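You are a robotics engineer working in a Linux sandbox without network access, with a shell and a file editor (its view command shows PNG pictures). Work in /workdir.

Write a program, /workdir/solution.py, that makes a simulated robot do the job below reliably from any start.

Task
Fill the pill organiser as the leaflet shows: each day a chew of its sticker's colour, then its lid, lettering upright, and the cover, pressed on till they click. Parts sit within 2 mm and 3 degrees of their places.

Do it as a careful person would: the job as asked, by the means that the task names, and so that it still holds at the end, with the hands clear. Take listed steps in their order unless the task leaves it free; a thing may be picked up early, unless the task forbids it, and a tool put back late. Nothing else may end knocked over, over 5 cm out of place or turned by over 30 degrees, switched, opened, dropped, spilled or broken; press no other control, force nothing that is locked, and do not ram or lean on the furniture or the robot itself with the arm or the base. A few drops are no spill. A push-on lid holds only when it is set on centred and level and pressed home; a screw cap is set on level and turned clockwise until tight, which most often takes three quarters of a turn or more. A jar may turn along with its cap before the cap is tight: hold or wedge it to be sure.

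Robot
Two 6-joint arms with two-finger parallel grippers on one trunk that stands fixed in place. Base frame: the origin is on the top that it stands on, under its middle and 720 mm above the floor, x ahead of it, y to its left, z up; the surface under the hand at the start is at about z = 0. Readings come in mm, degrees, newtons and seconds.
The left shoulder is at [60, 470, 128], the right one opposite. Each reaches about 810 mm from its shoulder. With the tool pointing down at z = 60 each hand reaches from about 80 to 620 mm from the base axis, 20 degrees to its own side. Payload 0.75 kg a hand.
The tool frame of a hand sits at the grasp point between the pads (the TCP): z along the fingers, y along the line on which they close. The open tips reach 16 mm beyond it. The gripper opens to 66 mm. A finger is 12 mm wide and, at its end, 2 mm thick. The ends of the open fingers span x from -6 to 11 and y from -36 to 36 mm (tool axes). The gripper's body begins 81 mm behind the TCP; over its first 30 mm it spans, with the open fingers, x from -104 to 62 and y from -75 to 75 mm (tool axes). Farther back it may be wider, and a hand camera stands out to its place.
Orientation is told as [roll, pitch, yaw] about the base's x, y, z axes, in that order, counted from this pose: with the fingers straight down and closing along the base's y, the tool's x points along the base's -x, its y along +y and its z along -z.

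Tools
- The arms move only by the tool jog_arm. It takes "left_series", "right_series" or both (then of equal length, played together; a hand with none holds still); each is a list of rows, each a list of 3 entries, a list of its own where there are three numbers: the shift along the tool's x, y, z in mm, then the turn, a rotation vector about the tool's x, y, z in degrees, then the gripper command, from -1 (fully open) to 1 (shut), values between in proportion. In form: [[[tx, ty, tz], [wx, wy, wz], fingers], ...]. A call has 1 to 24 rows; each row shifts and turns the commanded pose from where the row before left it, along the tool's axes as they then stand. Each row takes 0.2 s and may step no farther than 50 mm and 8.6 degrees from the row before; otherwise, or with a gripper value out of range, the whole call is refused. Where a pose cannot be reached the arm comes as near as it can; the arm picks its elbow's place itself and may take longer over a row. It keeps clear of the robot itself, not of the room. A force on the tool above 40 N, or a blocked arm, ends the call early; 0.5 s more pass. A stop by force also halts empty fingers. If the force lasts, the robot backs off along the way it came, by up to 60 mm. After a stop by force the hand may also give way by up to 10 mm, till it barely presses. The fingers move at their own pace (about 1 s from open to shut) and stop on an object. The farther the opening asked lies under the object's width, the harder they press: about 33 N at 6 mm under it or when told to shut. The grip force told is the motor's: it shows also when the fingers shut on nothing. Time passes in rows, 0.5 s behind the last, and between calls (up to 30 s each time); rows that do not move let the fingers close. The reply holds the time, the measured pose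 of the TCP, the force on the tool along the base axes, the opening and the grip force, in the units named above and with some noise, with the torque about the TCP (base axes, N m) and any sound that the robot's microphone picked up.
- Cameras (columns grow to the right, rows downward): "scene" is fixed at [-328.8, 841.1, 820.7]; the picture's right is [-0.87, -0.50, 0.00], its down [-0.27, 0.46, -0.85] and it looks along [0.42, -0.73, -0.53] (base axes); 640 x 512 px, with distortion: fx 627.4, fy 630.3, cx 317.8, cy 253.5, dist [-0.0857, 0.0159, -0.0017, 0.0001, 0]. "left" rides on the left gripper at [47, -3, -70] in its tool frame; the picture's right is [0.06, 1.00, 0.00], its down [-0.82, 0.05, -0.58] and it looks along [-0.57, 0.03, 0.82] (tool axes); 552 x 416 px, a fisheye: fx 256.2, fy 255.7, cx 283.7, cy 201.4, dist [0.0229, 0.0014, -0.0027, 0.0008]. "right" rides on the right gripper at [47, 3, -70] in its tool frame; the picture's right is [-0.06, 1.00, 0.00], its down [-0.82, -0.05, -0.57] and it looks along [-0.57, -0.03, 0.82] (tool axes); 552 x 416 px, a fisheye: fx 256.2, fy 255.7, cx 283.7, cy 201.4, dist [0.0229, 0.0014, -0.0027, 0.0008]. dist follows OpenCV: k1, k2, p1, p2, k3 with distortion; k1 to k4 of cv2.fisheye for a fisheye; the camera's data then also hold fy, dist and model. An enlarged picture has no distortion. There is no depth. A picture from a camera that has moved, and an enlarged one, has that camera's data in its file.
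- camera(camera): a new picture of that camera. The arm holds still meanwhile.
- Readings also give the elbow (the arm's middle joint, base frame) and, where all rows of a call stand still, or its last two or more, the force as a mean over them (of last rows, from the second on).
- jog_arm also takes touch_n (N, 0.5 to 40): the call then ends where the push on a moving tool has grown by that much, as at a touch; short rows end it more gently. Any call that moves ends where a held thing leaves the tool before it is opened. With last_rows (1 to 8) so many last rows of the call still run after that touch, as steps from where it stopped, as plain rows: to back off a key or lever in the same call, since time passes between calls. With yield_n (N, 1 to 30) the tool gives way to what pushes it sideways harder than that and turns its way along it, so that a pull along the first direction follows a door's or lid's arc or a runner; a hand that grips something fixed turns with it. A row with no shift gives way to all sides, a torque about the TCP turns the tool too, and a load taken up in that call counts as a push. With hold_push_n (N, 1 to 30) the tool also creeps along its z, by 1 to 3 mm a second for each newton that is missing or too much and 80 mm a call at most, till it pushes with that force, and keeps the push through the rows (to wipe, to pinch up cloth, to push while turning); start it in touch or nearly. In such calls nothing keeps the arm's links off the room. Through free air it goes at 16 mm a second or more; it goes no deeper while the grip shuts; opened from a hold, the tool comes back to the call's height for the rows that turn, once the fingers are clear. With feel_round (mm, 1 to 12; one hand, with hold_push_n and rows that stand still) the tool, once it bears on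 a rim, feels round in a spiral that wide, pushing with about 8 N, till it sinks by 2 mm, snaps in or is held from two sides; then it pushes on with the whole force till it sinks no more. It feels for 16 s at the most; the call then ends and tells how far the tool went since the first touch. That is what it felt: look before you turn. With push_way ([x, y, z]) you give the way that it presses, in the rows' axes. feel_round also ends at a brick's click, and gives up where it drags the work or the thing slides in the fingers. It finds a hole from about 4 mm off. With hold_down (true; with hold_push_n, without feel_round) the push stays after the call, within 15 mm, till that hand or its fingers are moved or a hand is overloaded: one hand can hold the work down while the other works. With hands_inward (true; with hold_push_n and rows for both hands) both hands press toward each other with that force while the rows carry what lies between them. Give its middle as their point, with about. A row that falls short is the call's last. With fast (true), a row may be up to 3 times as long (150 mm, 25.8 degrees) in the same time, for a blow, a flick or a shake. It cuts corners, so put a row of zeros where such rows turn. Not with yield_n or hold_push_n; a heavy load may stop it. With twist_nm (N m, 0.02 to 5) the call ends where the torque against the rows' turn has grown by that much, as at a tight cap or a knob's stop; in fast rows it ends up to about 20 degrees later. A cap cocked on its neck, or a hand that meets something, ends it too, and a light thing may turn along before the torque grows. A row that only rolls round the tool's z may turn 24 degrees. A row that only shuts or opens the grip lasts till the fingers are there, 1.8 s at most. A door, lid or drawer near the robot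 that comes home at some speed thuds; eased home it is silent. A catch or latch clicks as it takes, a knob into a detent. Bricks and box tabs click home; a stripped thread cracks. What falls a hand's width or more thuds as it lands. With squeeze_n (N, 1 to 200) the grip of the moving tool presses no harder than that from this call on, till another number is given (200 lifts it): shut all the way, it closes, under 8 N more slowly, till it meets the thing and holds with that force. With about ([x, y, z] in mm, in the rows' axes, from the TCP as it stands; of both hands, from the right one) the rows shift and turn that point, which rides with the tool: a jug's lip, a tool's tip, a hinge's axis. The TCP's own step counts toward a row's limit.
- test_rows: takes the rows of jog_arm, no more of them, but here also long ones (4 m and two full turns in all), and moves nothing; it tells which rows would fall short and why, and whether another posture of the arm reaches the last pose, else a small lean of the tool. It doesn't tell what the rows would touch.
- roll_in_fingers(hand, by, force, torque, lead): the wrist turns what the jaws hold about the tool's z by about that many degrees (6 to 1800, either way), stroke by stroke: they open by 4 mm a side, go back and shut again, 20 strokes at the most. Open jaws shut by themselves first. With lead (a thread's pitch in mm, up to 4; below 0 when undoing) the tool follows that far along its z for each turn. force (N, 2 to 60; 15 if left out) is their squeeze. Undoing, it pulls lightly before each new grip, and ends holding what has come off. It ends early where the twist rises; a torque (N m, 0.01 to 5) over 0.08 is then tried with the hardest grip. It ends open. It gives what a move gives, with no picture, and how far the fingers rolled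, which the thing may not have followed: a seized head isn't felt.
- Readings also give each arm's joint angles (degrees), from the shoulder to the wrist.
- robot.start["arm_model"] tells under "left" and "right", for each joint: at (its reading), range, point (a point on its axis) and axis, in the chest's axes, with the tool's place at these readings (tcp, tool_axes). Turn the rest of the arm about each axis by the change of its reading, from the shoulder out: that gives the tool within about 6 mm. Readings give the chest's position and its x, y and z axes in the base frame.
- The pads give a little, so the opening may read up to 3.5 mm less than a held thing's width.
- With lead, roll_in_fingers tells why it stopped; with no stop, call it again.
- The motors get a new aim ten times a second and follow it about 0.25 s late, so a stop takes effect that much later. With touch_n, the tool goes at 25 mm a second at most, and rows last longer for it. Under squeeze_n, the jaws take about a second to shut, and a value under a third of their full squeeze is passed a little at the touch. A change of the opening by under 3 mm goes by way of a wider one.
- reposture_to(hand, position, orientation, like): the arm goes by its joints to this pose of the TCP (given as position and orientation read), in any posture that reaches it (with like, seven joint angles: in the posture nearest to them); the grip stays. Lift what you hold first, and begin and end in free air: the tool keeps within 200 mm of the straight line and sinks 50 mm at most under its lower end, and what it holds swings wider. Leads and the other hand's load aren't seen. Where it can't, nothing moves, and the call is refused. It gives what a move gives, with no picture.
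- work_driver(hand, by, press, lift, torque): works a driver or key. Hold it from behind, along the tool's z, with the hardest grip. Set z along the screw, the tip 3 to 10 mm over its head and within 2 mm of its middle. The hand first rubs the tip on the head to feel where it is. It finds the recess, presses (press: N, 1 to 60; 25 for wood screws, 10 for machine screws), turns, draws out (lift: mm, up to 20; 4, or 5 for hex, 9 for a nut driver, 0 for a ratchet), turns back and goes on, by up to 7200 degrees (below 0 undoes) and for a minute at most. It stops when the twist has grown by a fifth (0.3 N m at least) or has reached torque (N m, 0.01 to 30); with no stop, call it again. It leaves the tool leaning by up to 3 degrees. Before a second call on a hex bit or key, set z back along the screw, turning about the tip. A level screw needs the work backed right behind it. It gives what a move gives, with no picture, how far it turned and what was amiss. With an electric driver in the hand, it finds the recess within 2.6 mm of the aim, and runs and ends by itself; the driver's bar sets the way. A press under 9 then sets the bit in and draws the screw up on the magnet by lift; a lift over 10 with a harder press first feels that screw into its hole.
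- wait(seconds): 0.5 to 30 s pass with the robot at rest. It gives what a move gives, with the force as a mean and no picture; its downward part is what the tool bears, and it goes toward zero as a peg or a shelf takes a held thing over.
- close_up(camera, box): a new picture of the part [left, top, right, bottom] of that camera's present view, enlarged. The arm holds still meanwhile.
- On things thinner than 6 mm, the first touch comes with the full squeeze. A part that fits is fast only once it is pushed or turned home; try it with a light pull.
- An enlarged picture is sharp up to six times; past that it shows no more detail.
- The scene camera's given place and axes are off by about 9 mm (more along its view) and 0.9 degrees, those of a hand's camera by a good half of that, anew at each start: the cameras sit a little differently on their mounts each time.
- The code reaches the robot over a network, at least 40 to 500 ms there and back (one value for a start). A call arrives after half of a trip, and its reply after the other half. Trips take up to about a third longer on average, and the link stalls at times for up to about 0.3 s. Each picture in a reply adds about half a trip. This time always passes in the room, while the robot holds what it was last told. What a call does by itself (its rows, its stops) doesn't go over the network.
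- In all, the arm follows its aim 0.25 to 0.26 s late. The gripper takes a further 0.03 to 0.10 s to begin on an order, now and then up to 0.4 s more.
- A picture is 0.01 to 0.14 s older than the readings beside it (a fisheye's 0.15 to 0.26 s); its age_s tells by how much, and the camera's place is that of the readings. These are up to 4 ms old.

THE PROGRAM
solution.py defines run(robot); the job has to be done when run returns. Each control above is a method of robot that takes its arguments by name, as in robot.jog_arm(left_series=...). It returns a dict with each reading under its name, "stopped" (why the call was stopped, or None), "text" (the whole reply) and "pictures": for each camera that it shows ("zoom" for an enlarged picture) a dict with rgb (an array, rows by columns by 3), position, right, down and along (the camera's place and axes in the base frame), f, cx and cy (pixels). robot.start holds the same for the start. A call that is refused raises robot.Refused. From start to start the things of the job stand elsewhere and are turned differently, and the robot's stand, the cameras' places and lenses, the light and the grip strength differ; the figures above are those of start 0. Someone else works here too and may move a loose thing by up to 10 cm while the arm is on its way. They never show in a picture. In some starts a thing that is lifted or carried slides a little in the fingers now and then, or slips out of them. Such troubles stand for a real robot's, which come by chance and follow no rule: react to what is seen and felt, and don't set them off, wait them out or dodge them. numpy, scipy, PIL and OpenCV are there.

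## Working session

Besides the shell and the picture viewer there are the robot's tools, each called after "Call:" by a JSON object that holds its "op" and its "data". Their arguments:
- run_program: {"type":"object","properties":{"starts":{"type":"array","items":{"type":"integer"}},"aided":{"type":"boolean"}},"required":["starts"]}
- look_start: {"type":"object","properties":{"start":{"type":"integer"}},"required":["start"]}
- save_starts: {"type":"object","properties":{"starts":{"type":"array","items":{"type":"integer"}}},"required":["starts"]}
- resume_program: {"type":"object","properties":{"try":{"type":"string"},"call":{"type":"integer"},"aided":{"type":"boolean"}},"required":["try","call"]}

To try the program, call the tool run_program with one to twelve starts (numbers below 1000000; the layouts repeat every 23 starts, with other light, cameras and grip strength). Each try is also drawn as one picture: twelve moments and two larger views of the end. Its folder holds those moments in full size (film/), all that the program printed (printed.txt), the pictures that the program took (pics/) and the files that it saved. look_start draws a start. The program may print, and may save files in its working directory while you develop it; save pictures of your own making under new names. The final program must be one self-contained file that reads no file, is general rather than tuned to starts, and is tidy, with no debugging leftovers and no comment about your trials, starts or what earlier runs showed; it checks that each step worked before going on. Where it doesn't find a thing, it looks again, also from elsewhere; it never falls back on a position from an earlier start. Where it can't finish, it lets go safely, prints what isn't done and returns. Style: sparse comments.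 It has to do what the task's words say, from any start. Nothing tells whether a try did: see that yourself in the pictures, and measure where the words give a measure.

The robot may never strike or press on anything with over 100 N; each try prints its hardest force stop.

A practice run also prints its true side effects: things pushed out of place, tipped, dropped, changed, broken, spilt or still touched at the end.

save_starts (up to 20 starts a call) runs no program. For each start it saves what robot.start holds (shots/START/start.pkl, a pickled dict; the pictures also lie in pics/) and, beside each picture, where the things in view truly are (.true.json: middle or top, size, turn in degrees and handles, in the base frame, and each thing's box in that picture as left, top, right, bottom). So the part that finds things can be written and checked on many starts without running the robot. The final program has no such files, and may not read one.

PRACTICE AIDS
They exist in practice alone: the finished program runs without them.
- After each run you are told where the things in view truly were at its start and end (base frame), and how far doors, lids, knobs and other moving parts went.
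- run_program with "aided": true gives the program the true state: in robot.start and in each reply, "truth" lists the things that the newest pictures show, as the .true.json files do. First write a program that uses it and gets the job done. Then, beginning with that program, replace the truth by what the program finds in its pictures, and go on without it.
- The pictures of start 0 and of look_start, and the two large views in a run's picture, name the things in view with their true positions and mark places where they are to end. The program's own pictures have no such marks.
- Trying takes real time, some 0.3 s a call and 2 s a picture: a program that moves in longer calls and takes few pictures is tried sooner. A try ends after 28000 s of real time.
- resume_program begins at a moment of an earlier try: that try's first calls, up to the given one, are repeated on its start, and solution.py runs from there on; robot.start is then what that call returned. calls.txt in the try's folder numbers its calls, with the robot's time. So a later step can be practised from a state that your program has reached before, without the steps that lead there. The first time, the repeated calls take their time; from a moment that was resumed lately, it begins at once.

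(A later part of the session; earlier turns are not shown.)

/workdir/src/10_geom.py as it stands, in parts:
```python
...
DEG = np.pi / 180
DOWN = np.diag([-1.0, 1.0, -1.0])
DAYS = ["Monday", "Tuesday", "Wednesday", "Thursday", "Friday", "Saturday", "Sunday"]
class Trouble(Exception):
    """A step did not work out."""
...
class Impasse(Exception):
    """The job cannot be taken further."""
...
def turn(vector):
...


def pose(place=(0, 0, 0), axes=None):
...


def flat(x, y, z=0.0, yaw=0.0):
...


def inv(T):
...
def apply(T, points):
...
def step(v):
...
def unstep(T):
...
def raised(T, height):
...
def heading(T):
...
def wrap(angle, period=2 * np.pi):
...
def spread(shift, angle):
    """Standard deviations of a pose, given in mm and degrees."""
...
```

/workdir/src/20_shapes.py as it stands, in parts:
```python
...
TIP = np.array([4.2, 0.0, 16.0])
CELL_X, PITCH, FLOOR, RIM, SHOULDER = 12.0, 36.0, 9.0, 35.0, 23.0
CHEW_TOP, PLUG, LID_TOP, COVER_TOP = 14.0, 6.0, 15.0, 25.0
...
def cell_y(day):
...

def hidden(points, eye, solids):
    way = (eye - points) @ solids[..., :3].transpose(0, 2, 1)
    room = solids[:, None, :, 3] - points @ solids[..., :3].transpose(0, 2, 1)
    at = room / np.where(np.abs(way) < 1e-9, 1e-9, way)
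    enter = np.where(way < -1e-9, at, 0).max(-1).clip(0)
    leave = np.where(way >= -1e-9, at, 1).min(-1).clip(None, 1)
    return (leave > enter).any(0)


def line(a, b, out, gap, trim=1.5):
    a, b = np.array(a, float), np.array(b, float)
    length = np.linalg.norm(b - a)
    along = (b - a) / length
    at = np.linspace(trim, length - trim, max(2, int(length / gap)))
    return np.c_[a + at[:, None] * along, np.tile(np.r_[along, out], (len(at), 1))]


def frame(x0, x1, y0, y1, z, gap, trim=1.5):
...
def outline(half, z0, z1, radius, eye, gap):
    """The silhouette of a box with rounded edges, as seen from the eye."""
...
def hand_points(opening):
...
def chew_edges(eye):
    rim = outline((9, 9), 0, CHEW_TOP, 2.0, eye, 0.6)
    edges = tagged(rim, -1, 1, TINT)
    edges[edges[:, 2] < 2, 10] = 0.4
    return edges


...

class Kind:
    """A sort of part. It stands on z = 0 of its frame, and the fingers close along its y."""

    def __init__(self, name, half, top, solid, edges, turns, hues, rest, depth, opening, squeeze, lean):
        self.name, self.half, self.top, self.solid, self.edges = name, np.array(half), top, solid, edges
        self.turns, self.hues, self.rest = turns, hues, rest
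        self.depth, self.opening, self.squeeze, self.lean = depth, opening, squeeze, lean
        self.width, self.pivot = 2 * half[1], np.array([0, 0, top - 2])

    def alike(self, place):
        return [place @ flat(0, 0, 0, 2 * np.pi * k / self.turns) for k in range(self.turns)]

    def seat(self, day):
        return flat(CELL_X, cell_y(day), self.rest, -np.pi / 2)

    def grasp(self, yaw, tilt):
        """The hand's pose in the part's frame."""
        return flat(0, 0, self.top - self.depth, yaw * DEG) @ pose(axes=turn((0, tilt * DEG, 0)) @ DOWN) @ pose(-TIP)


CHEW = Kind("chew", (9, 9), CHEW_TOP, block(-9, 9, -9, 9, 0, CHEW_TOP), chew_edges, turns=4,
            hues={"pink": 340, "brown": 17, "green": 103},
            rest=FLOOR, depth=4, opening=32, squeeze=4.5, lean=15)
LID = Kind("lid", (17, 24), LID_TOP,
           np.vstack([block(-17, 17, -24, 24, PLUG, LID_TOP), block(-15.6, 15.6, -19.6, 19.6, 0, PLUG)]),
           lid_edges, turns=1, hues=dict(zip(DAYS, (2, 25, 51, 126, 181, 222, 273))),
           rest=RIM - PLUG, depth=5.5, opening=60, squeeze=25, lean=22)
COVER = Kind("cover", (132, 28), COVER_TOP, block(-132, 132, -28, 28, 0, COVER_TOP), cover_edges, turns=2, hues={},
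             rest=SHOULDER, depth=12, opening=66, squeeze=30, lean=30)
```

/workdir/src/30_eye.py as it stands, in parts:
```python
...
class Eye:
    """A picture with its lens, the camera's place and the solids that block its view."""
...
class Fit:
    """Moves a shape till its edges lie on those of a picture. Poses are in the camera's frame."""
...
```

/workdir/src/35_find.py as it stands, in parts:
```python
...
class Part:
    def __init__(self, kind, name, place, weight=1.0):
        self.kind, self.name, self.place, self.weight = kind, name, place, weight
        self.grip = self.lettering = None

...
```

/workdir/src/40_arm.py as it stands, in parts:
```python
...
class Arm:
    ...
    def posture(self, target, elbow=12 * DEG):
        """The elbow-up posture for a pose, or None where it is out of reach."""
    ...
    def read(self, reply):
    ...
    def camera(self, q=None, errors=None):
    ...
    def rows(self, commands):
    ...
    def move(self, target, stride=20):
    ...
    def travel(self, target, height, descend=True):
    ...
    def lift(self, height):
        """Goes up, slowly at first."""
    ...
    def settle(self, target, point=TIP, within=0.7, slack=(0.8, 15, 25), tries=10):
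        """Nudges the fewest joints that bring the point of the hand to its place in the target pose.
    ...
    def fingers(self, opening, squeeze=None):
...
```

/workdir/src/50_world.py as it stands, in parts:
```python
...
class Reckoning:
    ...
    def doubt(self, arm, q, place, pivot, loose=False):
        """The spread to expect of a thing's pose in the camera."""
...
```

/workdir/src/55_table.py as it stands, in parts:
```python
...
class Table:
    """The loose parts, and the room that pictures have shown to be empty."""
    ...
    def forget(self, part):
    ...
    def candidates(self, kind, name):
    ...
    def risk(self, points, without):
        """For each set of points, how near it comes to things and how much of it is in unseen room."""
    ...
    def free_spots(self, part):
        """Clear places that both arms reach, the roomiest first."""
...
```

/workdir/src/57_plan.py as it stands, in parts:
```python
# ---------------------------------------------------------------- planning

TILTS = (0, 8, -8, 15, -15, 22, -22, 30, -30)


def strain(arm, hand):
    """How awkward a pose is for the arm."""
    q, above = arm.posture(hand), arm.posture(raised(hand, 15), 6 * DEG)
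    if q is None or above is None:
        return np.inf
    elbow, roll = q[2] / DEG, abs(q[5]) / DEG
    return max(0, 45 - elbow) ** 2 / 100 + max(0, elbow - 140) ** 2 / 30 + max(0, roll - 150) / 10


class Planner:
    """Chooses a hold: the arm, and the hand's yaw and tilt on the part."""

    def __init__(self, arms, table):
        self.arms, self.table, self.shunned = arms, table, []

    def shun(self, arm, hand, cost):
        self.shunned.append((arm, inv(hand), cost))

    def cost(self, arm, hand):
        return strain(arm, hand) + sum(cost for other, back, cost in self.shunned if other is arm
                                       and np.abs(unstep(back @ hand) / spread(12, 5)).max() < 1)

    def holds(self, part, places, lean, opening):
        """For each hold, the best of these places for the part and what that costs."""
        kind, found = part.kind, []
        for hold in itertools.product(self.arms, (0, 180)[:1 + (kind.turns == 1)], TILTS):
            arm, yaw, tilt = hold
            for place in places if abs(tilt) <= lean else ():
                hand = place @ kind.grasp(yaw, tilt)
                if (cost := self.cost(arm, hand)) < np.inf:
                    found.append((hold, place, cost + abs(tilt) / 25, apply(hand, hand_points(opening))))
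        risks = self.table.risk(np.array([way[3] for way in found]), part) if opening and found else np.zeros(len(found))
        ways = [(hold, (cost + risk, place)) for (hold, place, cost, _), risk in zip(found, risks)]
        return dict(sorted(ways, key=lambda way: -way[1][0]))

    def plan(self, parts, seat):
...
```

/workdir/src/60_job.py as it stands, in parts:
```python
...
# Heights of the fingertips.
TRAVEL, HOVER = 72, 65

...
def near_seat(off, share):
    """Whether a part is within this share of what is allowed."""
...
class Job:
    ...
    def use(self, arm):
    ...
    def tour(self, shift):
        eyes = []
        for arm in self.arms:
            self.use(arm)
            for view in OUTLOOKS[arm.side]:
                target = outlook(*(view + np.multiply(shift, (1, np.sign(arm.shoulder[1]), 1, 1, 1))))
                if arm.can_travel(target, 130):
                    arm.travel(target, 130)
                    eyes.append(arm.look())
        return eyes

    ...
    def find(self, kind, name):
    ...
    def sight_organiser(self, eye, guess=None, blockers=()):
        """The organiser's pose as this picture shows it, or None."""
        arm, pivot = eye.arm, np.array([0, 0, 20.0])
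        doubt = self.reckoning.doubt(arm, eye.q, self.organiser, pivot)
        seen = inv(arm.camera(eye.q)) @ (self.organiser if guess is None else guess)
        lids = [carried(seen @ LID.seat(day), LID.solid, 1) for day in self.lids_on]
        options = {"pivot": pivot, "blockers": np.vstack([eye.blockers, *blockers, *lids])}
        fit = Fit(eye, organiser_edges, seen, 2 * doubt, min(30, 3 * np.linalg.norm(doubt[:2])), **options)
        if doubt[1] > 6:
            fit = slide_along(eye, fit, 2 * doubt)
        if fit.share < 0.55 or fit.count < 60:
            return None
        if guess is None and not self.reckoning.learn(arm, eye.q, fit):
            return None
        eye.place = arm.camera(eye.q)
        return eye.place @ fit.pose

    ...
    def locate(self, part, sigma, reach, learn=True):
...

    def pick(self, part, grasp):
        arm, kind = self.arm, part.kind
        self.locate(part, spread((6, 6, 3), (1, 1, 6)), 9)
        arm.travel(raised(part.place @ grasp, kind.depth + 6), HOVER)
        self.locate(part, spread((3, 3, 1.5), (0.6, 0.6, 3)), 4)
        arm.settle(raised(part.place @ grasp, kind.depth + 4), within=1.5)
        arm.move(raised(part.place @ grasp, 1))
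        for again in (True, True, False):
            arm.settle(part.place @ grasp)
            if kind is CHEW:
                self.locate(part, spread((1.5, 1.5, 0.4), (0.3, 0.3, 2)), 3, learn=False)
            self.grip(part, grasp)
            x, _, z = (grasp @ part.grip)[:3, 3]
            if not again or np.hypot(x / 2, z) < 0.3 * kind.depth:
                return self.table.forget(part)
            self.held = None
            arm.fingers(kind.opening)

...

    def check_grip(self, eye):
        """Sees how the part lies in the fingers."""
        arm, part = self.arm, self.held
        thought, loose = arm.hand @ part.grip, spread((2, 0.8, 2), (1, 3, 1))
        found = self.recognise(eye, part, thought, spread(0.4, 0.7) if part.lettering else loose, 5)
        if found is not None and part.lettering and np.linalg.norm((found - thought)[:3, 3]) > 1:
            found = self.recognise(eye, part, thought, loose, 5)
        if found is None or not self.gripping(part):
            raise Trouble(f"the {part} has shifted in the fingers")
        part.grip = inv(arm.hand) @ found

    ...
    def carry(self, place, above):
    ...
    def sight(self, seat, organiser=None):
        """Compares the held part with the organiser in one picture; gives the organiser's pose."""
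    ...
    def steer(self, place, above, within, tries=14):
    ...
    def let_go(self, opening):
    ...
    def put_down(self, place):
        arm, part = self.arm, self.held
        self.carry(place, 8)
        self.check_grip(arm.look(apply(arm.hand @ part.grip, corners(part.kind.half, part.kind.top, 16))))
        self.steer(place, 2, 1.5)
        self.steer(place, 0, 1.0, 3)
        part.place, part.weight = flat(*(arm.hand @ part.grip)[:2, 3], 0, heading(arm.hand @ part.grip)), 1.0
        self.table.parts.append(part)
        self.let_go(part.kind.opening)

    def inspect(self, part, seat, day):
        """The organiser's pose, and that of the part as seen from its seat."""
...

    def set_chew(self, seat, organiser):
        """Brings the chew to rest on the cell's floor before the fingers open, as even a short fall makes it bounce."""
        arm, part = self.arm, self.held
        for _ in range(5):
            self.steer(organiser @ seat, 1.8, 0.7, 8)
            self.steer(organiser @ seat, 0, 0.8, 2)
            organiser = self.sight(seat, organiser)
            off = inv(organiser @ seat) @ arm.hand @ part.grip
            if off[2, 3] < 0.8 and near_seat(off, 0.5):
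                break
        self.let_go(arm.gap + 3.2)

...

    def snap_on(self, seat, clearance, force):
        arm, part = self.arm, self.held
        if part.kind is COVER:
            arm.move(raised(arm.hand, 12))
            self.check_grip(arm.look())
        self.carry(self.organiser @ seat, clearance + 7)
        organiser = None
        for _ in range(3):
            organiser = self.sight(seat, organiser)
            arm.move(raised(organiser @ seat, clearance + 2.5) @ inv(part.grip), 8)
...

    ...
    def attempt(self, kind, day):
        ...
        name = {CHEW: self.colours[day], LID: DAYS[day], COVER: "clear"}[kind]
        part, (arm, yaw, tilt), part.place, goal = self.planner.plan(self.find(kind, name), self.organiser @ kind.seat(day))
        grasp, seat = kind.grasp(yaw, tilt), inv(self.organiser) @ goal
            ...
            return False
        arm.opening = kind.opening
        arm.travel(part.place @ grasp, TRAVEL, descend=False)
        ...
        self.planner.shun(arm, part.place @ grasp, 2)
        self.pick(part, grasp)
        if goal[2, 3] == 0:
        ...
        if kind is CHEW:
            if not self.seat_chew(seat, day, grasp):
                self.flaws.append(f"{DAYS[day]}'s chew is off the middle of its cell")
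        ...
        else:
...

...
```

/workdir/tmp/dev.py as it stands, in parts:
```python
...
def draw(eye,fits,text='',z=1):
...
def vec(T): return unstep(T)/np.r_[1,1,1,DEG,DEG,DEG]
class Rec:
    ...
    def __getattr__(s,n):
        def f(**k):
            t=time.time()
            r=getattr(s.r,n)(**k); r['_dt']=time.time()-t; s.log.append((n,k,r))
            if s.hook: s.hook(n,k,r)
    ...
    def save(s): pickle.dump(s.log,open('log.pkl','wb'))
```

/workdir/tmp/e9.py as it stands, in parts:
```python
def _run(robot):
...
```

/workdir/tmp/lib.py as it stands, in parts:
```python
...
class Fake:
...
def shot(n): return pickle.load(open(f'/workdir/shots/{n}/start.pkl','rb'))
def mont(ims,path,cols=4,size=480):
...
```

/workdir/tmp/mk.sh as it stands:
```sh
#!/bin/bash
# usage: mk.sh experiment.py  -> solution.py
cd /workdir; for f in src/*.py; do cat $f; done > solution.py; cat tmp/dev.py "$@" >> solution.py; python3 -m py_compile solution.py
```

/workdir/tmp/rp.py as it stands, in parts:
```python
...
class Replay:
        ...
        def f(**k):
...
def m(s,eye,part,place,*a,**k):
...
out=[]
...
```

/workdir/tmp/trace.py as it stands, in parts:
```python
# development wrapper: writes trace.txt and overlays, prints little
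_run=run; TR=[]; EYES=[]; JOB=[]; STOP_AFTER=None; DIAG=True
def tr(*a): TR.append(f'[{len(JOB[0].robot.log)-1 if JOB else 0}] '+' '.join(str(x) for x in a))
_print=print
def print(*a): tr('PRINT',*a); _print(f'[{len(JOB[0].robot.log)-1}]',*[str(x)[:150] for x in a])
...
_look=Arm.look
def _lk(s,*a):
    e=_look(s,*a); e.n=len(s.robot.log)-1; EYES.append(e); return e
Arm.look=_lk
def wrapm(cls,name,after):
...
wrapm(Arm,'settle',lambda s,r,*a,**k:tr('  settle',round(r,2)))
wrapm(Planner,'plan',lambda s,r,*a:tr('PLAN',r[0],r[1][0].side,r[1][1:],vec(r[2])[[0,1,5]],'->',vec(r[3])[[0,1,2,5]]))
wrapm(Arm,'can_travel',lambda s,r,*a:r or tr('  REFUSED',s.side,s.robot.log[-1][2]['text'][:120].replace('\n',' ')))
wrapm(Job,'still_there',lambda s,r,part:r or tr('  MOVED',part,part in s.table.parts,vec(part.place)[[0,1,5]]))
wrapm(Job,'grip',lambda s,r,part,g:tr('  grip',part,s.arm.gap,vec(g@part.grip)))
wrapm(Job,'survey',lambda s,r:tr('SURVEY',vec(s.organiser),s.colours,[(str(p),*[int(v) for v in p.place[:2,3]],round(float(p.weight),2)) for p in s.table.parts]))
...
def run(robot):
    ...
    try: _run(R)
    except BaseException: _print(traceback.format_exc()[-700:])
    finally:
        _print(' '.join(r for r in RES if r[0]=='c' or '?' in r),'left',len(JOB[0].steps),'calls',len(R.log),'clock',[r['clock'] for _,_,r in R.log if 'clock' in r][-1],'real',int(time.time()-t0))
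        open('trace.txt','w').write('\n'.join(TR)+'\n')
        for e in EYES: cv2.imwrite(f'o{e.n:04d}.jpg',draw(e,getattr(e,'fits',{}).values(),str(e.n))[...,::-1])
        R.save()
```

View /workdir/tmp/a.png

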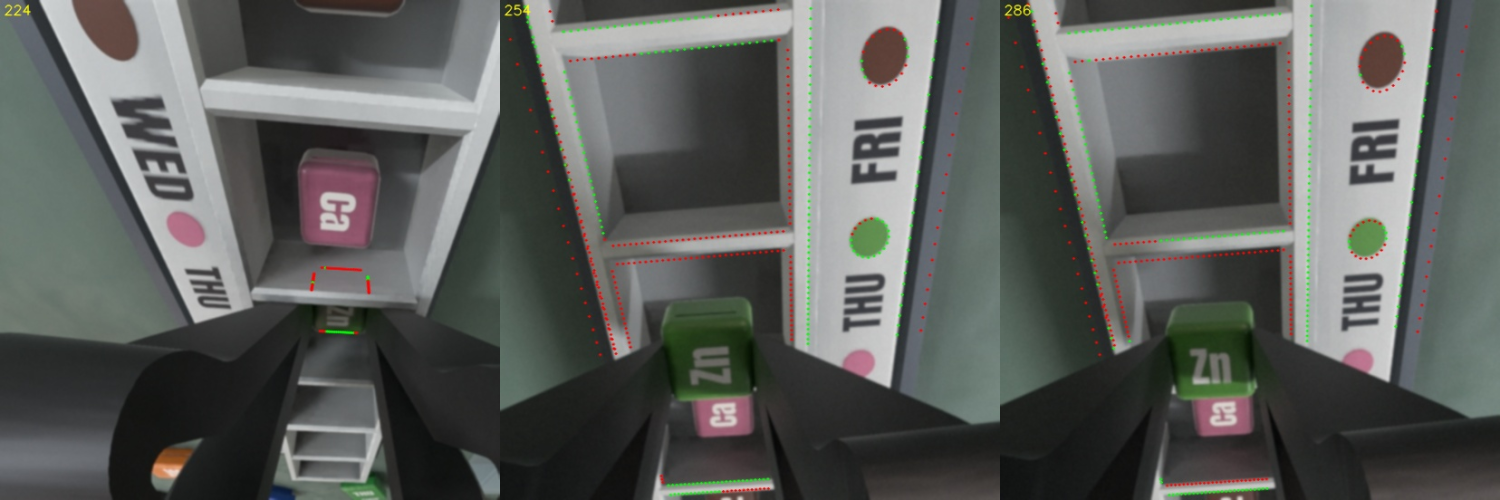

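```bash
cd /workdir && cat tmp/rp.py | head -40; cat > tmp/t29.py <<'E'
exec(open('/workdir/tmp/lib.py').read())
D=pickle.load(open('/workdir/runs/020_start1/self.pkl','rb')); sh=np.array([60,-470.])
from scipy.optimize import minimize
for near in (True,False):
    S=[d for d in D if d[1]==near]; y=np.array(['short' in d[5] for d in S]); el=np.array([d[3][2]/DEG for d in S])
    C=np.array([(60,470*(1 if d[0]=='left' else -1)) if near else (0,0) for d in S]); best=[]
    for x in range(-60,61,10):
        for z in range(-40,-221,-15):
            r=np.array([np.hypot(*(apply(d[2],(x,0,z))[:2]-c)) for d,c in zip(S,C)])
            e,t=min((int(((r<t)!=y).sum()),t) for t in range(60,260,2)); best.append((e,x,z,t,r[y].max().round(),r[~y].min().round()))
    print(near,len(S),y.sum(),sorted(best)[:5])
Ls=pickle.load(open('/workdir/tmp/layouts.pkl','rb')); print(type(Ls), str(Ls[0] if not isinstance(Ls,dict) else list(Ls.items())[0])[:300])
E
python3 tmp/t29.py
```

```text
# replays a run with the present sources and dumps its pictures with their fits
exec(open('/workdir/tmp/lib.py').read())
exec(open('/workdir/tmp/trace.py').read())
import sys
class Done(BaseException): pass
class Replay:
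    Refused=KeyError
    def __init__(s,log,n): s.L=log[:n]; s.start=log[0][2]; s.log=[log[0]]
    def __getattr__(s,n):
        def f(**k):
            if len(s.log)>=len(s.L) or s.L[len(s.log)][0]!=n: raise Done
            s.log.append(s.L[len(s.log)]); return s.log[-1][2]
        return f
R=Replay(pickle.load(open(f'runs/{sys.argv[1]}/log.pkl','rb')),int(sys.argv[2]))
_m=Job.measure
def m(s,eye,part,place,*a,**k):
    r=_m(s,eye,part,place,*a,**k); eye.part=(part.kind.name,part.name,r.guess,r.pose,s.held is not None); return r
Job.measure=m
try: _run(R)
except Done: pass
_print(len(R.log))
out=[]
for e in EYES:
    o=getattr(e,'fits',{}).get('organiser_edges')
    out.append(dict(n=e.n,white=e.arm.white,place=e.place,blockers=e.blockers,part=getattr(e,'part',None),org=o.pose if o and o.share>.6 else None,picture=list(R.log[e.n][2]['pictures'].values())[0],truth=R.log[e.n][2].get('truth')))
pickle.dump(out,open(f'runs/{sys.argv[1]}/eyes.pkl','wb'))
True 364 218 [(30, 0, -70, 162, np.float64(175.0), np.float64(125.0)), (33, 0, -85, 164, np.float64(179.0), np.float64(120.0)), (33, 0, -55, 166, np.float64(175.0), np.float64(130.0)), (33, 10, -85, 164, np.float64(184.0), np.float64(114.0)), (33, 10, -70, 168, np.float64(180.0), np.float64(119.0))]
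False 256 47 [(23, -20, -115, 84, np.float64(255.0), np.float64(44.0)), (23, -20, -100, 86, np.float64(250.0), np.float64(47.0)), (24, -20, -85, 88, np.float64(245.0), np.float64(51.0)), (25, -30, -100, 88, np.float64(256.0), np.float64(44.0)), (25, -30, -85, 84, np.float64(251.0), np.float64(46.0))]
<class 'list'> [{'name': 'calcium chew', 'centre': [345.0, 181.0, 7.0], 'size': [18.0, 18.0, 14.0], 'yaw': -69.0, 'tilt': 0, 'foot_top_z': [0.0, 14.0], 'box': [416, 137, 433, 157]}, {'name': 'iron chew', 'centre': [140.0, 135.0, 7.0], 'size': [18.0, 18.0, 14.0], 'yaw': -126.0, 'tilt': 0, 'foot_top_z': [0.0, 14.0],
```

```bash
cd /workdir && cat > tmp/t30.py <<'E'
exec(open('/workdir/tmp/lib.py').read())
D=pickle.load(open('/workdir/runs/020_start1/self.pkl','rb'))
S=[d for d in D if d[1]]; rows=[]
for d in S:
    c=np.array((60,470*(1 if d[0]=='left' else -1))); T=d[2]; p=apply(T,(0,0,-70))[:2]-c; r=np.hypot(*p)
    ax=T[:2,0]; ang=abs(wrap(np.arctan2(ax[1],ax[0])-np.arctan2(p[1],p[0])))/DEG
    rows.append((r,ang,'short' in d[5],d[3][2]/DEG))
R=np.array(rows)
for lo in range(110,190,10):
    print(lo,[f"{int(R[m,2].sum())}/{m.sum()}" for a in range(0,180,30) for m in [(R[:,0]>=lo)&(R[:,0]<lo+10)&(R[:,1]>=a)&(R[:,1]<a+30)]])
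Ls=pickle.load(open('/workdir/tmp/layouts.pkl','rb'))
o=[(round(np.hypot(t['centre'][0]-60,abs(t['centre'][1])-470)),i,t['name'][:3],round(abs(wrap(t['yaw']-np.degrees(np.arctan2(t['centre'][1]+470,t['centre'][0]-60)),180)))) for i,L in enumerate(Ls) for t in L if 'lid' in t['name'] or 'chew' in t['name']]
print(sorted(o)[:14]); print(sorted((round(np.hypot(*t['centre'][:2])),i,t['name'][:3]) for i,L in enumerate(Ls) for t in L if 'lid' in t['name'] or 'chew' in t['name'])[:10])
E
python3 tmp/t30.py; cat > tmp/t31.py <<'E'
exec(open('/workdir/tmp/rp.py').read().split('R=Replay')[0])
R=Replay(pickle.load(open(f'runs/{sys.argv[1]}/log.pkl','rb')),int(sys.argv[2])); out=[]
_so=Job.sight_organiser
def so(s,eye,guess=None,blockers=()):
    d=s.reckoning.doubt(eye.arm,eye.q,s.organiser,np.array([0,0,20.]))
    r=_so(s,eye,guess,blockers); f=eye.fits['organiser_edges']
    if f.share<.7 and eye.model is None: out.append((eye.n,R.log[eye.n][2]['pictures']['zoom'],f.guess,f.blockers,d,f.share))
    return r
Job.sight_organiser=so
try: _run(R)
except Done: pass
_print(len(R.log),[(o[0],round(o[-1],2)) for o in out]); pickle.dump(out,open(f'tmp/org_{sys.argv[1]}.pkl','wb'))
E
(python3 tmp/t31.py 023_start24 600 & python3 tmp/t31.py 023_start35 196; wait) 2>&1 | tail -4
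```

```text
110 ['3/3', '6/6', '0/0', '2/2', '2/2', '4/4']
120 ['2/2', '2/2', '5/5', '8/8', '0/2', '5/5']
130 ['0/0', '1/1', '1/1', '5/5', '3/3', '6/9']
140 ['1/3', '8/9', '2/3', '4/5', '4/5', '1/2']
150 ['2/3', '2/3', '3/5', '5/5', '5/6', '3/6']
160 ['0/2', '3/5', '1/6', '1/2', '4/7', '0/2']
170 ['0/2', '0/4', '2/7', '0/4', '1/3', '0/5']
180 ['0/4', '0/4', '0/3', '0/7', '0/4', '0/2']
[(128, 4, 'tue', 67), (129, 1, 'sun', 47), (133, 12, 'tue', 73), (138, 18, 'sun', 2), (145, 20, 'sun', 66), (151, 14, 'thu', 8), (158, 15, 'sun', 85), (158, 16, 'fri', 40), (159, 11, 'mon', 19), (167, 7, 'mon', 44), (169, 12, 'thu', 0), (180, 21, 'sun', 6), (186, 10, 'fri', 61), (187, 17, 'wed', 64)]
[(85, 22, 'cal'), (88, 10, 'cal'), (98, 4, 'zin'), (100, 0, 'zin'), (105, 10, 'wed'), (113, 15, 'cal'), (118, 3, 'iro'), (128, 22, 'zin'), (131, 10, 'thu'), (132, 22, 'iro')]
[224] the green chew has shifted in the fingers
[254] the organiser is not seen well enough
[286] the organiser is not seen well enough
600 [(78, np.float64(0.58)), (82, np.float64(0.65)), (172, np.float64(0.68)), (179, np.float64(0.65)), (190, np.float64(0.64)), (201, np.float64(0.69)), (222, np.float64(0.67)), (254, np.float64(0.44)), (286, np.float64(0.42)), (321, np.float64(0.7)), (328, np.float64(0.64)), (339, np.float64(0.67)), (389, np.float64(0.69)), (391, np.float64(0.67)), (396, np.float64(0.64)), (422, np.float64(0.66)), (424, np.float64(0.62)), (428, np.float64(0.65)), (432, np.float64(0.67)), (441, np.float64(0.63)), (489, np.float64(0.62)), (491, np.float64(0.7)), (496, np.float64(0.67)), (506, np.float64(0.66)), (510, np.float64(0.67)), (514, np.float64(0.65)), (518, np.float64(0.65)), (543, np.float64(0.62)), (552, np.float64(0.66)), (563, np.float64(0.68))]
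```

```bash
cd /workdir && cat > tmp/t32.py <<'E'
exec(open('/workdir/tmp/lib.py').read())
O=pickle.load(open('tmp/org_023_start24.pkl','rb')); ims=[]; piv=np.array([0,0,20.])
for n,pic,g,bl,d,sh in O:
    if n not in (78,254,286,222,424): continue
    eye=Eye(pic); s=f'{n} {d[:3]} {d[3:]/DEG}'; F=[]
    for k,r in ((2,3),(4,3),(4,6),(8,6)):
        f=Fit(eye,organiser_edges,g,k*d,r*np.linalg.norm(d[:2]),piv,None,bl); F.append(f); s+=f'\n   {k} {r} {f.share:.2f} {f.score:.0f} {vec(pose(-piv)@inv(g)@f.pose@pose(piv))}'
    f=Fit(eye,organiser_edges,F[0].pose,2*d,3*np.linalg.norm(d[:2]),piv,None,bl); s+=f'\n   again {f.share:.2f} {f.score:.0f} {vec(pose(-piv)@inv(g)@f.pose@pose(piv))}'
    print(s); ims.append(draw(eye,[max(F,key=lambda f:f.score)],str(n)))
mont(ims[:3],'tmp/a.png',3,500)
E
python3 tmp/t32.py
```

```text
78 [1.1 1.1 1.1] [0.3 0.3 0.3]
   2 3 0.58 43 [-1.7  0.4  0.3 -0.1  0.1 -0.6]
   4 3 0.58 42 [-1.8  0.4  0.3 -0.1  0.1 -0.6]
   4 6 0.67 62 [-1.1  1.5  1.1  0.4  0.2 -0. ]
   8 6 0.70 69 [-1.1  1.5  1.1  0.4  0.3 -0. ]
   again 0.59 46 [-1.8  0.5  0.3 -0.   0.2 -0.7]
222 [1.1 1.2 1.1] [0.3 0.3 0.3]
   2 3 0.67 131 [ 0.8 -0.8 -0.6 -0.5  0.  -0.1]
   4 3 0.67 129 [ 0.8 -0.8 -0.6 -0.5  0.  -0.1]
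   4 6 0.67 131 [ 0.8 -0.8 -0.6 -0.5  0.  -0.1]
   8 6 0.67 131 [ 0.8 -0.8 -0.6 -0.5  0.1 -0.1]
   again 0.67 128 [ 0.8 -0.8 -0.6 -0.5  0.  -0.1]
254 [1.1 1.1 1. ] [0.3 0.3 0.3]
   2 3 0.44 14 [ 1.5 -0.7 -0.3 -0.8 -0.   0.2]
   4 3 0.42 8 [ 1.5 -0.8 -0.2 -0.9 -0.1  0.2]
   4 6 0.70 109 [ 1.8 -1.3  0.1  0.3 -0.1 -0.1]
   8 6 0.70 108 [ 1.8 -1.3  0.1  0.3 -0.1 -0.1]
   again 0.46 20 [ 1.6 -0.7  0.1 -1.3 -0.5 -0.1]
286 [1.1 1.1 1. ] [0.3 0.3 0.3]
   2 3 0.42 8 [ 1.6 -0.3 -0.2 -0.7 -0.1 -0.1]
   4 3 0.43 11 [ 1.5 -0.5 -0.2 -1.3 -0.9 -0.1]
   4 6 0.71 115 [ 1.7 -1.1 -0.1  0.3 -0.1 -0.2]
   8 6 0.71 115 [ 1.7 -1.1 -0.1  0.3 -0.1 -0.2]
   again 0.42 6 [ 1.1 -0.5 -0.2 -1.4 -1.5 -0. ]
424 [1.1 1.1 1. ] [0.3 0.3 0.3]
   2 3 0.62 83 [-0.2  0.1  0.4  0.2  0.2  0.1]
   4 3 0.61 81 [-0.2  0.1  0.5  0.2  0.3  0.1]
   4 6 0.62 84 [-0.2  0.1  0.5  0.2  0.2  0.1]
   8 6 0.62 83 [-0.2  0.1  0.5  0.2  0.3  0.1]
   again 0.62 84 [-0.2  0.1  0.5  0.2  0.2  0.1]
```

View /workdir/tmp/a.png

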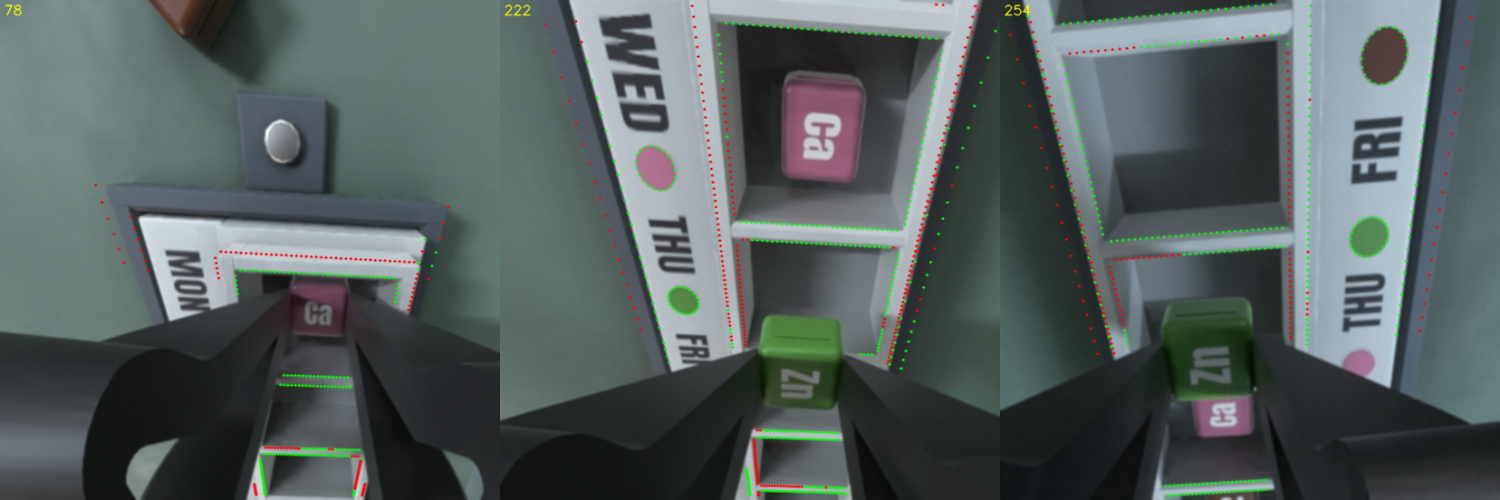

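```bash
cd /workdir && sed -n 446,456p runs/023_start26/calls.txt | cut -c1-160; ls runs/023_start26/pics | grep png | tail -17 | tr '\n' ' '; python3 - <<'E'
exec(open('/workdir/tmp/lib.py').read())
fs=sorted(glob.glob('runs/023_start26/pics/*.png'))[-14:]
mont([cv2.imread(f)[...,::-1] for f in fs[:3]],'tmp/a.png',3,552)
E
```

```text
446 646.1 s jog_arm
447 647.5 s jog_arm
448 649.0 s jog_arm
449 650.4 s jog_arm
450 654.9 s jog_arm
451 656.0 s jog_arm
452 656.1 s camera
453 656.6 s test_rows
454 661.0 s jog_arm
455 661.0 s camera
456 661.1 s test_rows
478_right.png 480_zoom.png 482_zoom.png 499_right.png 502_right.png 505_right.png 508_right.png 511_right.png 514_right.png 517_right.png 520_right.png 525_left.png 528_left.png 531_left.png 534_left.png 537_left.png 540_left.png 
```

View /workdir/tmp/a.png

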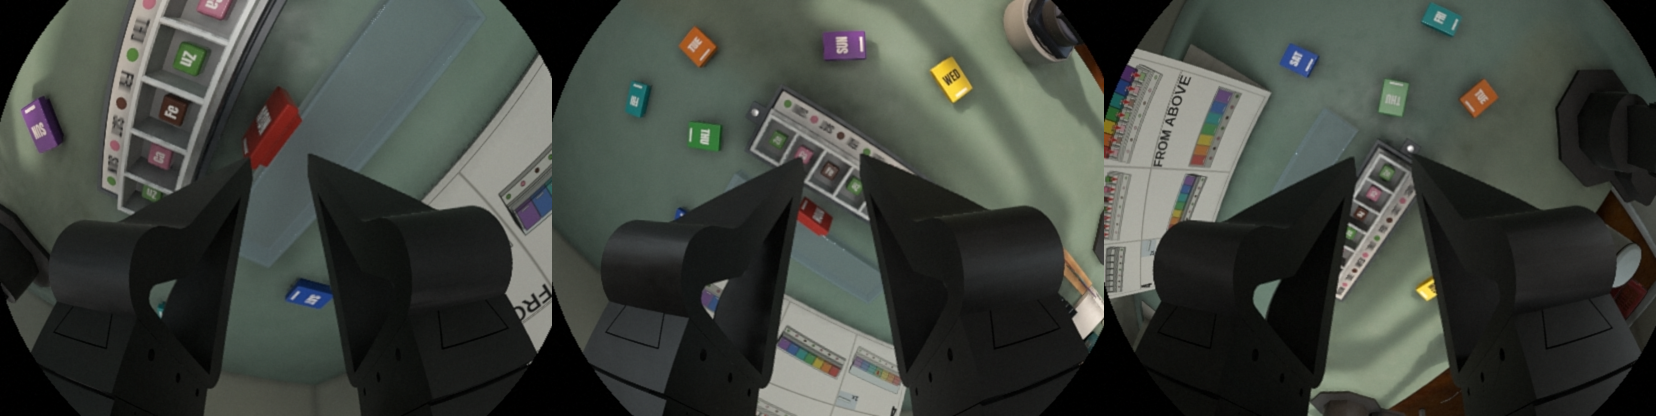

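```bash
cd /workdir && python3 - <<'E'
def sub(p,*pairs):
    s=open(p).read()
    for a,b in zip(pairs[::2],pairs[1::2]):
        if isinstance(a,tuple): i=s.index(a[0]); s=s[:i]+b+s[s.index(a[1],i):]
        else:
            assert a in s,(p,a); s=s.replace(a,b)
    open(p,'w').write(s)
open('tmp/sub.py','w').write('''def sub(p,*pairs):
    s=open(p).read()
    for a,b in zip(pairs[::2],pairs[1::2]):
        if isinstance(a,tuple): i=s.index(a[0]); s=s[:i]+b+s[s.index(a[1],i):]
        else:
            assert a in s,(p,a); s=s.replace(a,b)
    open(p,'w').write(s)
''')
sub('src/20_shapes.py',
("def hidden(","def line("),'''def hidden(points, eye, solids):
    found = np.zeros(len(points), bool)
    for solid in solids:
        way, room = (eye - points) @ solid[:, :3].T, solid[:, 3] - points @ solid[:, :3].T
        at = room / np.where(np.abs(way) < 1e-9, 1e-9, way)
        found |= np.where(way >= -1e-9, at, 1).min(1).clip(None, 1) > np.where(way < -1e-9, at, 0).max(1).clip(0)
    return found


''',
"outline((9, 9), 0, CHEW_TOP, 2.0, eye, 0.6)","outline((9.07, 9.07), 0, CHEW_TOP, 2.0, eye, 0.6)",
("class Kind:","CHEW = Kind"),'''class Kind:
    """A sort of part, standing on z = 0 of its frame. To seat it, the fingers close along its y."""

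    def __init__(self, name, half, top, solid, edges, turns, hues, rest, depth, squeeze, lean):
        self.name, self.half, self.top, self.solid, self.edges = name, np.array(half), top, solid, edges
        self.turns, self.hues, self.rest, self.pivot = turns, hues, rest, np.array([0, 0, top - 2])
        self.depth, self.squeeze, self.lean = depth, squeeze, lean

    def alike(self, place):
        return [place @ flat(0, 0, 0, 2 * np.pi * k / self.turns) for k in range(self.turns)]

    def seat(self, day):
        return flat(CELL_X, cell_y(day), self.rest, -np.pi / 2)


''',
"depth=4, opening=32, squeeze=4.5, lean=15)","depth=3.6, squeeze=5, lean=(0, 8))",
"depth=5.5, opening=60, squeeze=25, lean=22)","depth=5.5, squeeze=25, lean=(-15, 22))",
"depth=12, opening=66, squeeze=30, lean=30)","depth=12, squeeze=30, lean=(-30, 30))")
sub('src/35_find.py',"self.grip = self.lettering = None","self.hold = self.grip = self.lettering = None")
open('src/57_plan.py','w').write('''# ---------------------------------------------------------------- planning

TILTS = (0, 8, -8, 15, -15, 22, -22, 30, -30, 37, -37)


class Hold:
    """An arm, and its hand's pose in a part's frame. A steep hold takes the part off its middle, to gain room."""

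    def __init__(self, arm, kind, yaw, tilt):
        self.arm, self.yaw, self.tilt, self.across = arm, yaw, tilt, yaw % 180 == 90
        self.width = 2 * kind.half[0 if self.across else 1]
        self.opening = min(66, self.width + 13)
        shift = np.sign(tilt) * max(0, abs(tilt) - 29) * (kind is LID)
        self.grasp = flat(0, 0, kind.top - kind.depth, yaw * DEG) @ pose((shift, 0, 0), turn((0, tilt * DEG, 0)) @ DOWN) @ pose(-TIP)
        self.points = apply(self.grasp, hand_points(self.opening))


def strain(arm, hand):
    """How awkward a pose is for the arm."""
    q, above = arm.posture(hand), arm.posture(raised(hand, 15), 6 * DEG)
    if q is None or above is None:
        return np.inf
    elbow, roll, body = q[2] / DEG, abs(q[5]) / DEG, apply(hand, (0, 0, -70))[:2]
    cramp = max(0, 182 - np.linalg.norm(body - arm.shoulder[:2])) / 3 + max(0, 100 - np.linalg.norm(body)) / 10
    return max(0, 45 - elbow) ** 2 / 100 + max(0, elbow - 145) ** 2 / 30 + max(0, roll - 150) / 10 + cramp


class Planner:
    def __init__(self, arms, table):
        self.table, self.shunned = table, []
        self.holds = {kind: [Hold(arm, kind, yaw, tilt) for arm in arms for yaw in yaws for tilt in TILTS]
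                      for kind, yaws in ((CHEW, [0]), (LID, [0, 90, 180, 270]), (COVER, [0]))}

    def shun(self, arm, hand, cost):
        self.shunned.append((arm, inv(hand), cost))

    def cost(self, hold, place):
        hand = place @ hold.grasp
        return strain(hold.arm, hand) + sum(cost for arm, back, cost in self.shunned if arm is hold.arm
                                            and np.abs(unstep(back @ hand) / spread(6, 4)).max() < 1)

    def takes(self, part):
        """For each hold, its cost and the best of the part's like poses."""
        found = [(hold, place, cost) for hold in self.holds[part.kind] for place in part.kind.alike(part.place)
                 if (cost := self.cost(hold, place)) < np.inf]
        risks = self.table.risk(np.array([apply(place, hold.points) for hold, place, _ in found]), part) if found else []
        ways = [(hold, (cost + risk + abs(hold.tilt) / 25, place)) for (hold, place, cost), risk in zip(found, risks)]
        return dict(sorted(ways, key=lambda way: -way[1][0]))

    def gives(self, kind, seat):
        """The same for the seat. A camera that stands out beyond the organiser's end sees little of it."""
        middle, ways = self.table.reckoning.organiser[:2, 3], []
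        for hold in self.holds[kind]:
            if kind.lean[0] <= hold.tilt <= kind.lean[1] and not hold.across:
                for place in kind.alike(seat)[::max(1, kind.turns // 2)]:
                    blind = np.linalg.norm(apply(place @ hold.grasp, (47, 0, -70))[:2] - middle) > 135
                    if (cost := self.cost(hold, place)) < np.inf:
                        ways.append((hold, (cost + 1.5 * blind + abs(hold.tilt) / 25, place)))
        return dict(sorted(ways, key=lambda way: -way[1][0]))

    def plan(self, parts, seat):
        """The part, its hold, and its poses where it lies and where it goes: its seat or a resting place."""
        gives, takes = self.gives(parts[0].kind, seat), {part: self.takes(part) for part in parts}
        direct = [(cost + gives[hold][0] - part.place[1, 3] / 300, part, hold, place, gives[hold][1])
                  for part in parts for hold, (cost, place) in takes[part].items() if hold in gives]
        best = min(direct, key=lambda way: way[0], default=(np.inf,))
        easiest = min([(cost, k) for k, part in enumerate(parts) for cost, _ in takes[part].values()], default=None)
        if easiest is not None and gives and best[0] > easiest[0] + min(cost for cost, _ in gives.values()) + 3.5:
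            part = parts[easiest[1]]
            best = min(best, self.relay(part, takes[part], gives), key=lambda way: way[0])
        if best[0] == np.inf:
            raise Impasse(f"the {parts[0]} is out of reach")
        return best[1:]

    def rests(self, part):
        for rank, spot in enumerate(self.table.free_spots(part)):
            for yaw in np.arange(0, 360, 45) * DEG:
                yield rank / 5, flat(*spot, yaw)

    def relay(self, part, takes, gives):
        """A place to put the part down, from which it can be taken to its seat."""
        takes, gives = (sorted(ways.items(), key=lambda way: way[1][0])[:4] for ways in (takes, gives))
        best = (np.inf,)
        for extra, rest in self.rests(part):
            there, onward = ([cost + self.cost(hold, rest) for hold, (cost, _) in ways] for ways in (takes, gives))
            hold, (_, place) = takes[np.argmin(there)]
            if (cost := 3 + extra + min(there) + min(onward)) < best[0]:
                best = cost, part, hold, place, rest
        return best


''')
sub('src/60_job.py',
("        fit = Fit(eye, organiser_edges, seen, 2 * doubt","        if doubt[1] > 6"),'''        reach = np.linalg.norm(doubt[:2])
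        fit = max((Fit(eye, organiser_edges, seen, k * doubt, min(30, times * reach), **options)
                   for k, times in ((2, 3), (3, 4.5), (4, 6))), key=lambda fit: fit.score)
''',
("    def pick(self, part, grasp):","    def check_grip"),'''    def pick(self, part):
        arm, kind, grasp = self.arm, part.kind, part.hold.grasp
        self.locate(part, spread((6, 6, 3), (1, 1, 6)), 9)
        arm.travel(raised(part.place @ grasp, kind.depth + 8), HOVER)
        self.locate(part, spread((3, 3, 1.5), (0.6, 0.6, 3)), 4)
        arm.settle(raised(part.place @ grasp, kind.depth + 4), within=1.5)
        arm.move(raised(part.place @ grasp, 1))
        for again in (True, True, False):
            arm.settle(part.place @ grasp)
            if kind is CHEW:
                self.locate(part, spread((1.5, 1.5, 0.4), (0.3, 0.3, 2)), 3, learn=False)
            self.grip(part)
            x, y, z = (grasp @ part.grip)[:3, 3]
            if not again or np.linalg.norm((x / 2, y / 2, z)) < 0.3 * kind.depth:
                return self.table.forget(part)
            self.held = None
            arm.fingers(part.hold.opening)

    def grip(self, part):
        arm, grasp = self.arm, part.hold.grasp
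        arm.fingers(0, part.kind.squeeze)
        if not self.gripping(part):
            self.table.forget(part)
            raise Trouble(f"the {part} was missed")
        # The fingers centre the part and square it up.
        x, _, z, _, pitch, _ = unstep(pose(-TIP) @ inv(arm.hand) @ part.place @ grasp @ pose(TIP))
        part.grip, self.held = pose(TIP) @ step([x, 0, z, 0, pitch, 0]) @ pose(-TIP) @ inv(grasp), part

    def gripping(self, part):
        return self.arm.opening == 0 and -4.5 < self.arm.gap - part.hold.width < 2.5

''',
"thought, loose = arm.hand @ part.grip, spread((2, 0.8, 2), (1, 3, 1))",
"thought = arm.hand @ part.grip\n        loose = spread((0.8, 2, 2), (3, 1, 1)) if part.hold.across else spread((2, 0.8, 2), (1, 3, 1))",
"self.let_go(part.kind.opening)","self.let_go(part.hold.opening)",
("    def set_chew(self","    def snap_on("),'''    def touch_down(self, seat, organiser):
        """Lowers the chew till it is on the cell's floor, or sinks no further."""
        arm, part, heights = self.arm, self.held, [np.inf]
        for _ in range(3):
            self.steer(organiser @ seat, 0, 0.8, 1)
            organiser = self.sight(seat, organiser)
            heights.append((inv(organiser @ seat) @ arm.hand @ part.grip)[2, 3])
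            if heights[-1] < 1:
                break
            if heights[-2] - 0.4 < heights[-1] < 2.5:
                # It is blocked, so it lies a little further along the line of sight than it seemed to.
                ray = (arm.hand @ part.grip - arm.camera())[:3, 3]
                part.grip = inv(arm.hand) @ pose(-ray / ray[2] * (heights[-1] - 0.3)) @ arm.hand @ part.grip
                break
        return organiser

    def set_chew(self, seat, organiser):
        """Even a short fall makes a chew bounce, but fingers that open too deep in the cell jam in its rim."""
        arm, part = self.arm, self.held
        for _ in range(4):
            self.steer(organiser @ seat, 2.5, 0.7, 8)
            organiser = self.touch_down(seat, organiser)
            off, tips = inv(organiser @ seat) @ arm.hand @ part.grip, apply(inv(organiser) @ arm.hand, TIP)[2]
            if near_seat(off, 0.55) and off[2, 3] < 1.5 or tips < DEEPEST:
                break
        if tips < DEEPEST:
            self.steer(organiser @ seat, off[2, 3] + DEEPEST + 1 - tips, 0.7)
        arm.fingers(arm.gap + 3.2)
        if arm.gap < arm.opening - 1.1:
            arm.fingers(arm.gap - 0.5)
        self.held = None
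        arm.lift(HOVER)

    def seat_chew(self, seat, day):
        arm, part = self.arm, self.held
        self.carry(self.organiser @ seat, RIM - FLOOR + 7)
        organiser = self.sight(seat)
        arm.move(raised(organiser @ seat, 7) @ inv(part.grip), 7)
        self.set_chew(seat, self.sight(seat, organiser))
        for again in (True, True, True, False):
            organiser, off = self.inspect(part, seat, day)
            if off is None or near_seat(off, 0.85) or not again:
                return off is not None and near_seat(off, 1)
            if (organiser := self.regrip(part, seat, day, organiser, off)) is None:
                self.let_go(arm.opening)
            else:
                self.set_chew(seat, organiser)

    def regrip(self, part, seat, day, organiser, off):
        """Takes the chew again in its cell. The hand leans toward the cell's middle, to clear the rim."""
        arm = self.arm

        def hand(above):
            side = off[1, 3]
            tips = pose((0, -np.clip(side / 4, -0.5, 0.5), CHEW_TOP - CHEW.depth + above))
            lean = pose(axes=turn((np.clip(side / 28, -0.2, 0.2), 0, 0))) @ pose((0, 0, CHEW.depth - CHEW_TOP))
            return organiser @ seat @ flat(*off[:2, 3], 0, heading(off)) @ tips @ lean @ part.hold.grasp

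        arm.fingers(part.hold.width + 4.4)
        arm.move(hand(10), 8)
        organiser, off = self.inspect(part, seat, day)
        if off is None:
            return None
        arm.settle(hand(6), within=0.6)
        arm.settle(hand(2.5), within=0.8, tries=2)
        arm.settle(hand(0), within=0.8, tries=2)
        part.place = organiser @ seat @ off
        if apply(inv(part.place) @ arm.hand, TIP)[2] > CHEW_TOP - 2.3:
            return None
        self.grip(part)
        return organiser

''',
"TRAVEL, HOVER = 72, 65","TRAVEL, HOVER, DEEPEST = 72, 65, 17.8",
("        part, (arm, yaw, tilt), part.place, goal","        self.use(arm)\n        if not self.reaches"),'''        part, part.hold, part.place, goal = self.planner.plan(self.find(kind, name), self.organiser @ kind.seat(day))
        arm, grasp, seat = part.hold.arm, part.hold.grasp, inv(self.organiser) @ goal
''',
"arm.opening = kind.opening","arm.opening = part.hold.opening",
"self.pick(part, grasp)","self.pick(part)",
"self.seat_chew(seat, day, grasp)","self.seat_chew(seat, day)")
sub('tmp/trace.py',
"r[1][0].side,r[1][1:]","r[1].arm.side,(r[1].yaw,r[1].tilt)",
"lambda s,r,part,g:tr('  grip',part,s.arm.gap,vec(g@part.grip))","lambda s,r,part:tr('  grip',part,s.arm.gap,vec(part.hold.grasp@part.grip))",
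"""    e=_look(s,*a); e.n=len(s.robot.log)-1; EYES.append(e); return e
""","""    if JOB[0].table: flush()
    e=_look(s,*a); e.n=len(s.robot.log)-1; EYES.append(e); return e
def flush():
    for e in EYES: cv2.imwrite(f'o{e.n:04d}.jpg',draw(e,getattr(e,'fits',{}).values(),str(e.n))[...,::-1])
    EYES.clear(); open('trace.txt','w').write('\\n'.join(TR)+'\\n')
""",
("        open('trace.txt','w').write('\\n'.join(TR)+'\\n')\n        for e in EYES","        R.save()"),"        flush()\n",
"'real',int(time.time()-t0))","'real',int(time.time()-t0),'MB',resource.getrusage(0).ru_maxrss//1024)",
"_run=run;","import resource\n_run=run;",
"traceback.format_exc()[-700:]","traceback.format_exc()[-400:]")
sub('tmp/dev.py',"r['_dt']=time.time()-t; s.log.append((n,k,r))",
"r['_dt']=time.time()-t; s.log.append((n,k,{**r,'pictures':{c:{**p,'rgb':cv2.imencode('.png',p['rgb'])[1]} for c,p in (r.get('pictures') or {}).items()}}))")
sub('tmp/rp.py',"s.log.append(s.L[len(s.log)]); return s.log[-1][2]","s.log.append(s.L[len(s.log)]); r=s.log[-1][2]; return {**r,'pictures':{c:{**p,'rgb':cv2.imdecode(p['rgb'],1)} for c,p in r['pictures'].items()}}")
E
grep -n "\.opening\|\.width\|\.grasp(" src/*.py | grep -v "self.opening\|arm.opening\|hold\.\(opening\|width\)\|self.width"; tmp/mk.sh tmp/trace.py
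cat > tmp/t33.py <<'E'
exec(open('/workdir/tmp/lib.py').read())
Ls=pickle.load(open('/workdir/tmp/layouts.pkl','rb')); job=Job(Fake(shot(0))); import sys
class R: pass
for li in (1,4,12,18,20,10,0):
    L=Ls[li]; o=[t for t in L if 'pill' in t['name']][0]; r=R(); r.organiser=flat(*o['centre'][:2],0,0); T=Table(r); P=Planner(job.arms,T)
    T.risk0=T.risk; T.risk=lambda p,w:T.risk0(p,w)-15
    for t in L:
        if 'lid' in t['name'] or 'chew' in t['name']: T.parts.append(Part(LID if 'lid' in t['name'] else CHEW,t['name'].split()[0].capitalize(),flat(*t['centre'][:2],0,t['yaw']*DEG)))
    s=''; t0=time.time()
    for d,n in enumerate(DAYS):
        p,h,a,b=P.plan(T.candidates(LID,n),r.organiser@LID.seat(d)); s+=f" {n[:2]}{h.arm.side[0]}{h.yaw},{h.tilt}{'R' if b[2,3]==0 else ''}({P.cost(h,a):.0f})"
    print(li,s,round(time.time()-t0))
E
python3 tmp/t33.py
```

```text
1  Mor180,0(1) Tur0,0(0) Wer0,0(0) Thr0,0(0) Frr0,0(0) Sar180,0(0) Sur90,37R(0) 4
4  Mor180,0(0) Tur270,37R(0) Wer0,0(0) Thr0,0(0) Frr0,0(0) Sar180,0(0) Sur180,15(0) 4
12  Mor0,15(0) Tur90,37R(0) Wer180,0(0) Thr0,8(0) Frr0,0(0) Sar0,0(0) Sur0,0(0) 4
18  Mor180,0(0) Tur180,0(0) Wer0,0(0) Thr180,0(0) Frr180,0(0) Sar0,0(0) Sur0,30R(0) 3
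20  Mor180,0(0) Tur0,0(0) Wer0,0(0) Thr180,0(0) Frr0,0(0) Sar0,0(0) Sur90,30R(0) 4
10  Mor180,-8(0) Tur0,0(0) Wer180,0(0) Thr180,0(0) Frr180,8(0) Sar0,0(0) Sur0,0(1) 3
0  Mor180,0(0) Tur0,0(0) Wer0,0(0) Thr0,0(0) Frr0,0(0) Sar0,0(0) Sur0,0(0) 2
```

```bash
cd /workdir && tmp/mk.sh tmp/trace.py && wc -l solution.py && ls runs
```

```text
1715 solution.py
016_start0
016_start1
016_start12
020_start1
021_start0
021_start12
022_start0
022_start12
023_start23
023_start24
023_start25
023_start26
023_start27
023_start35
```

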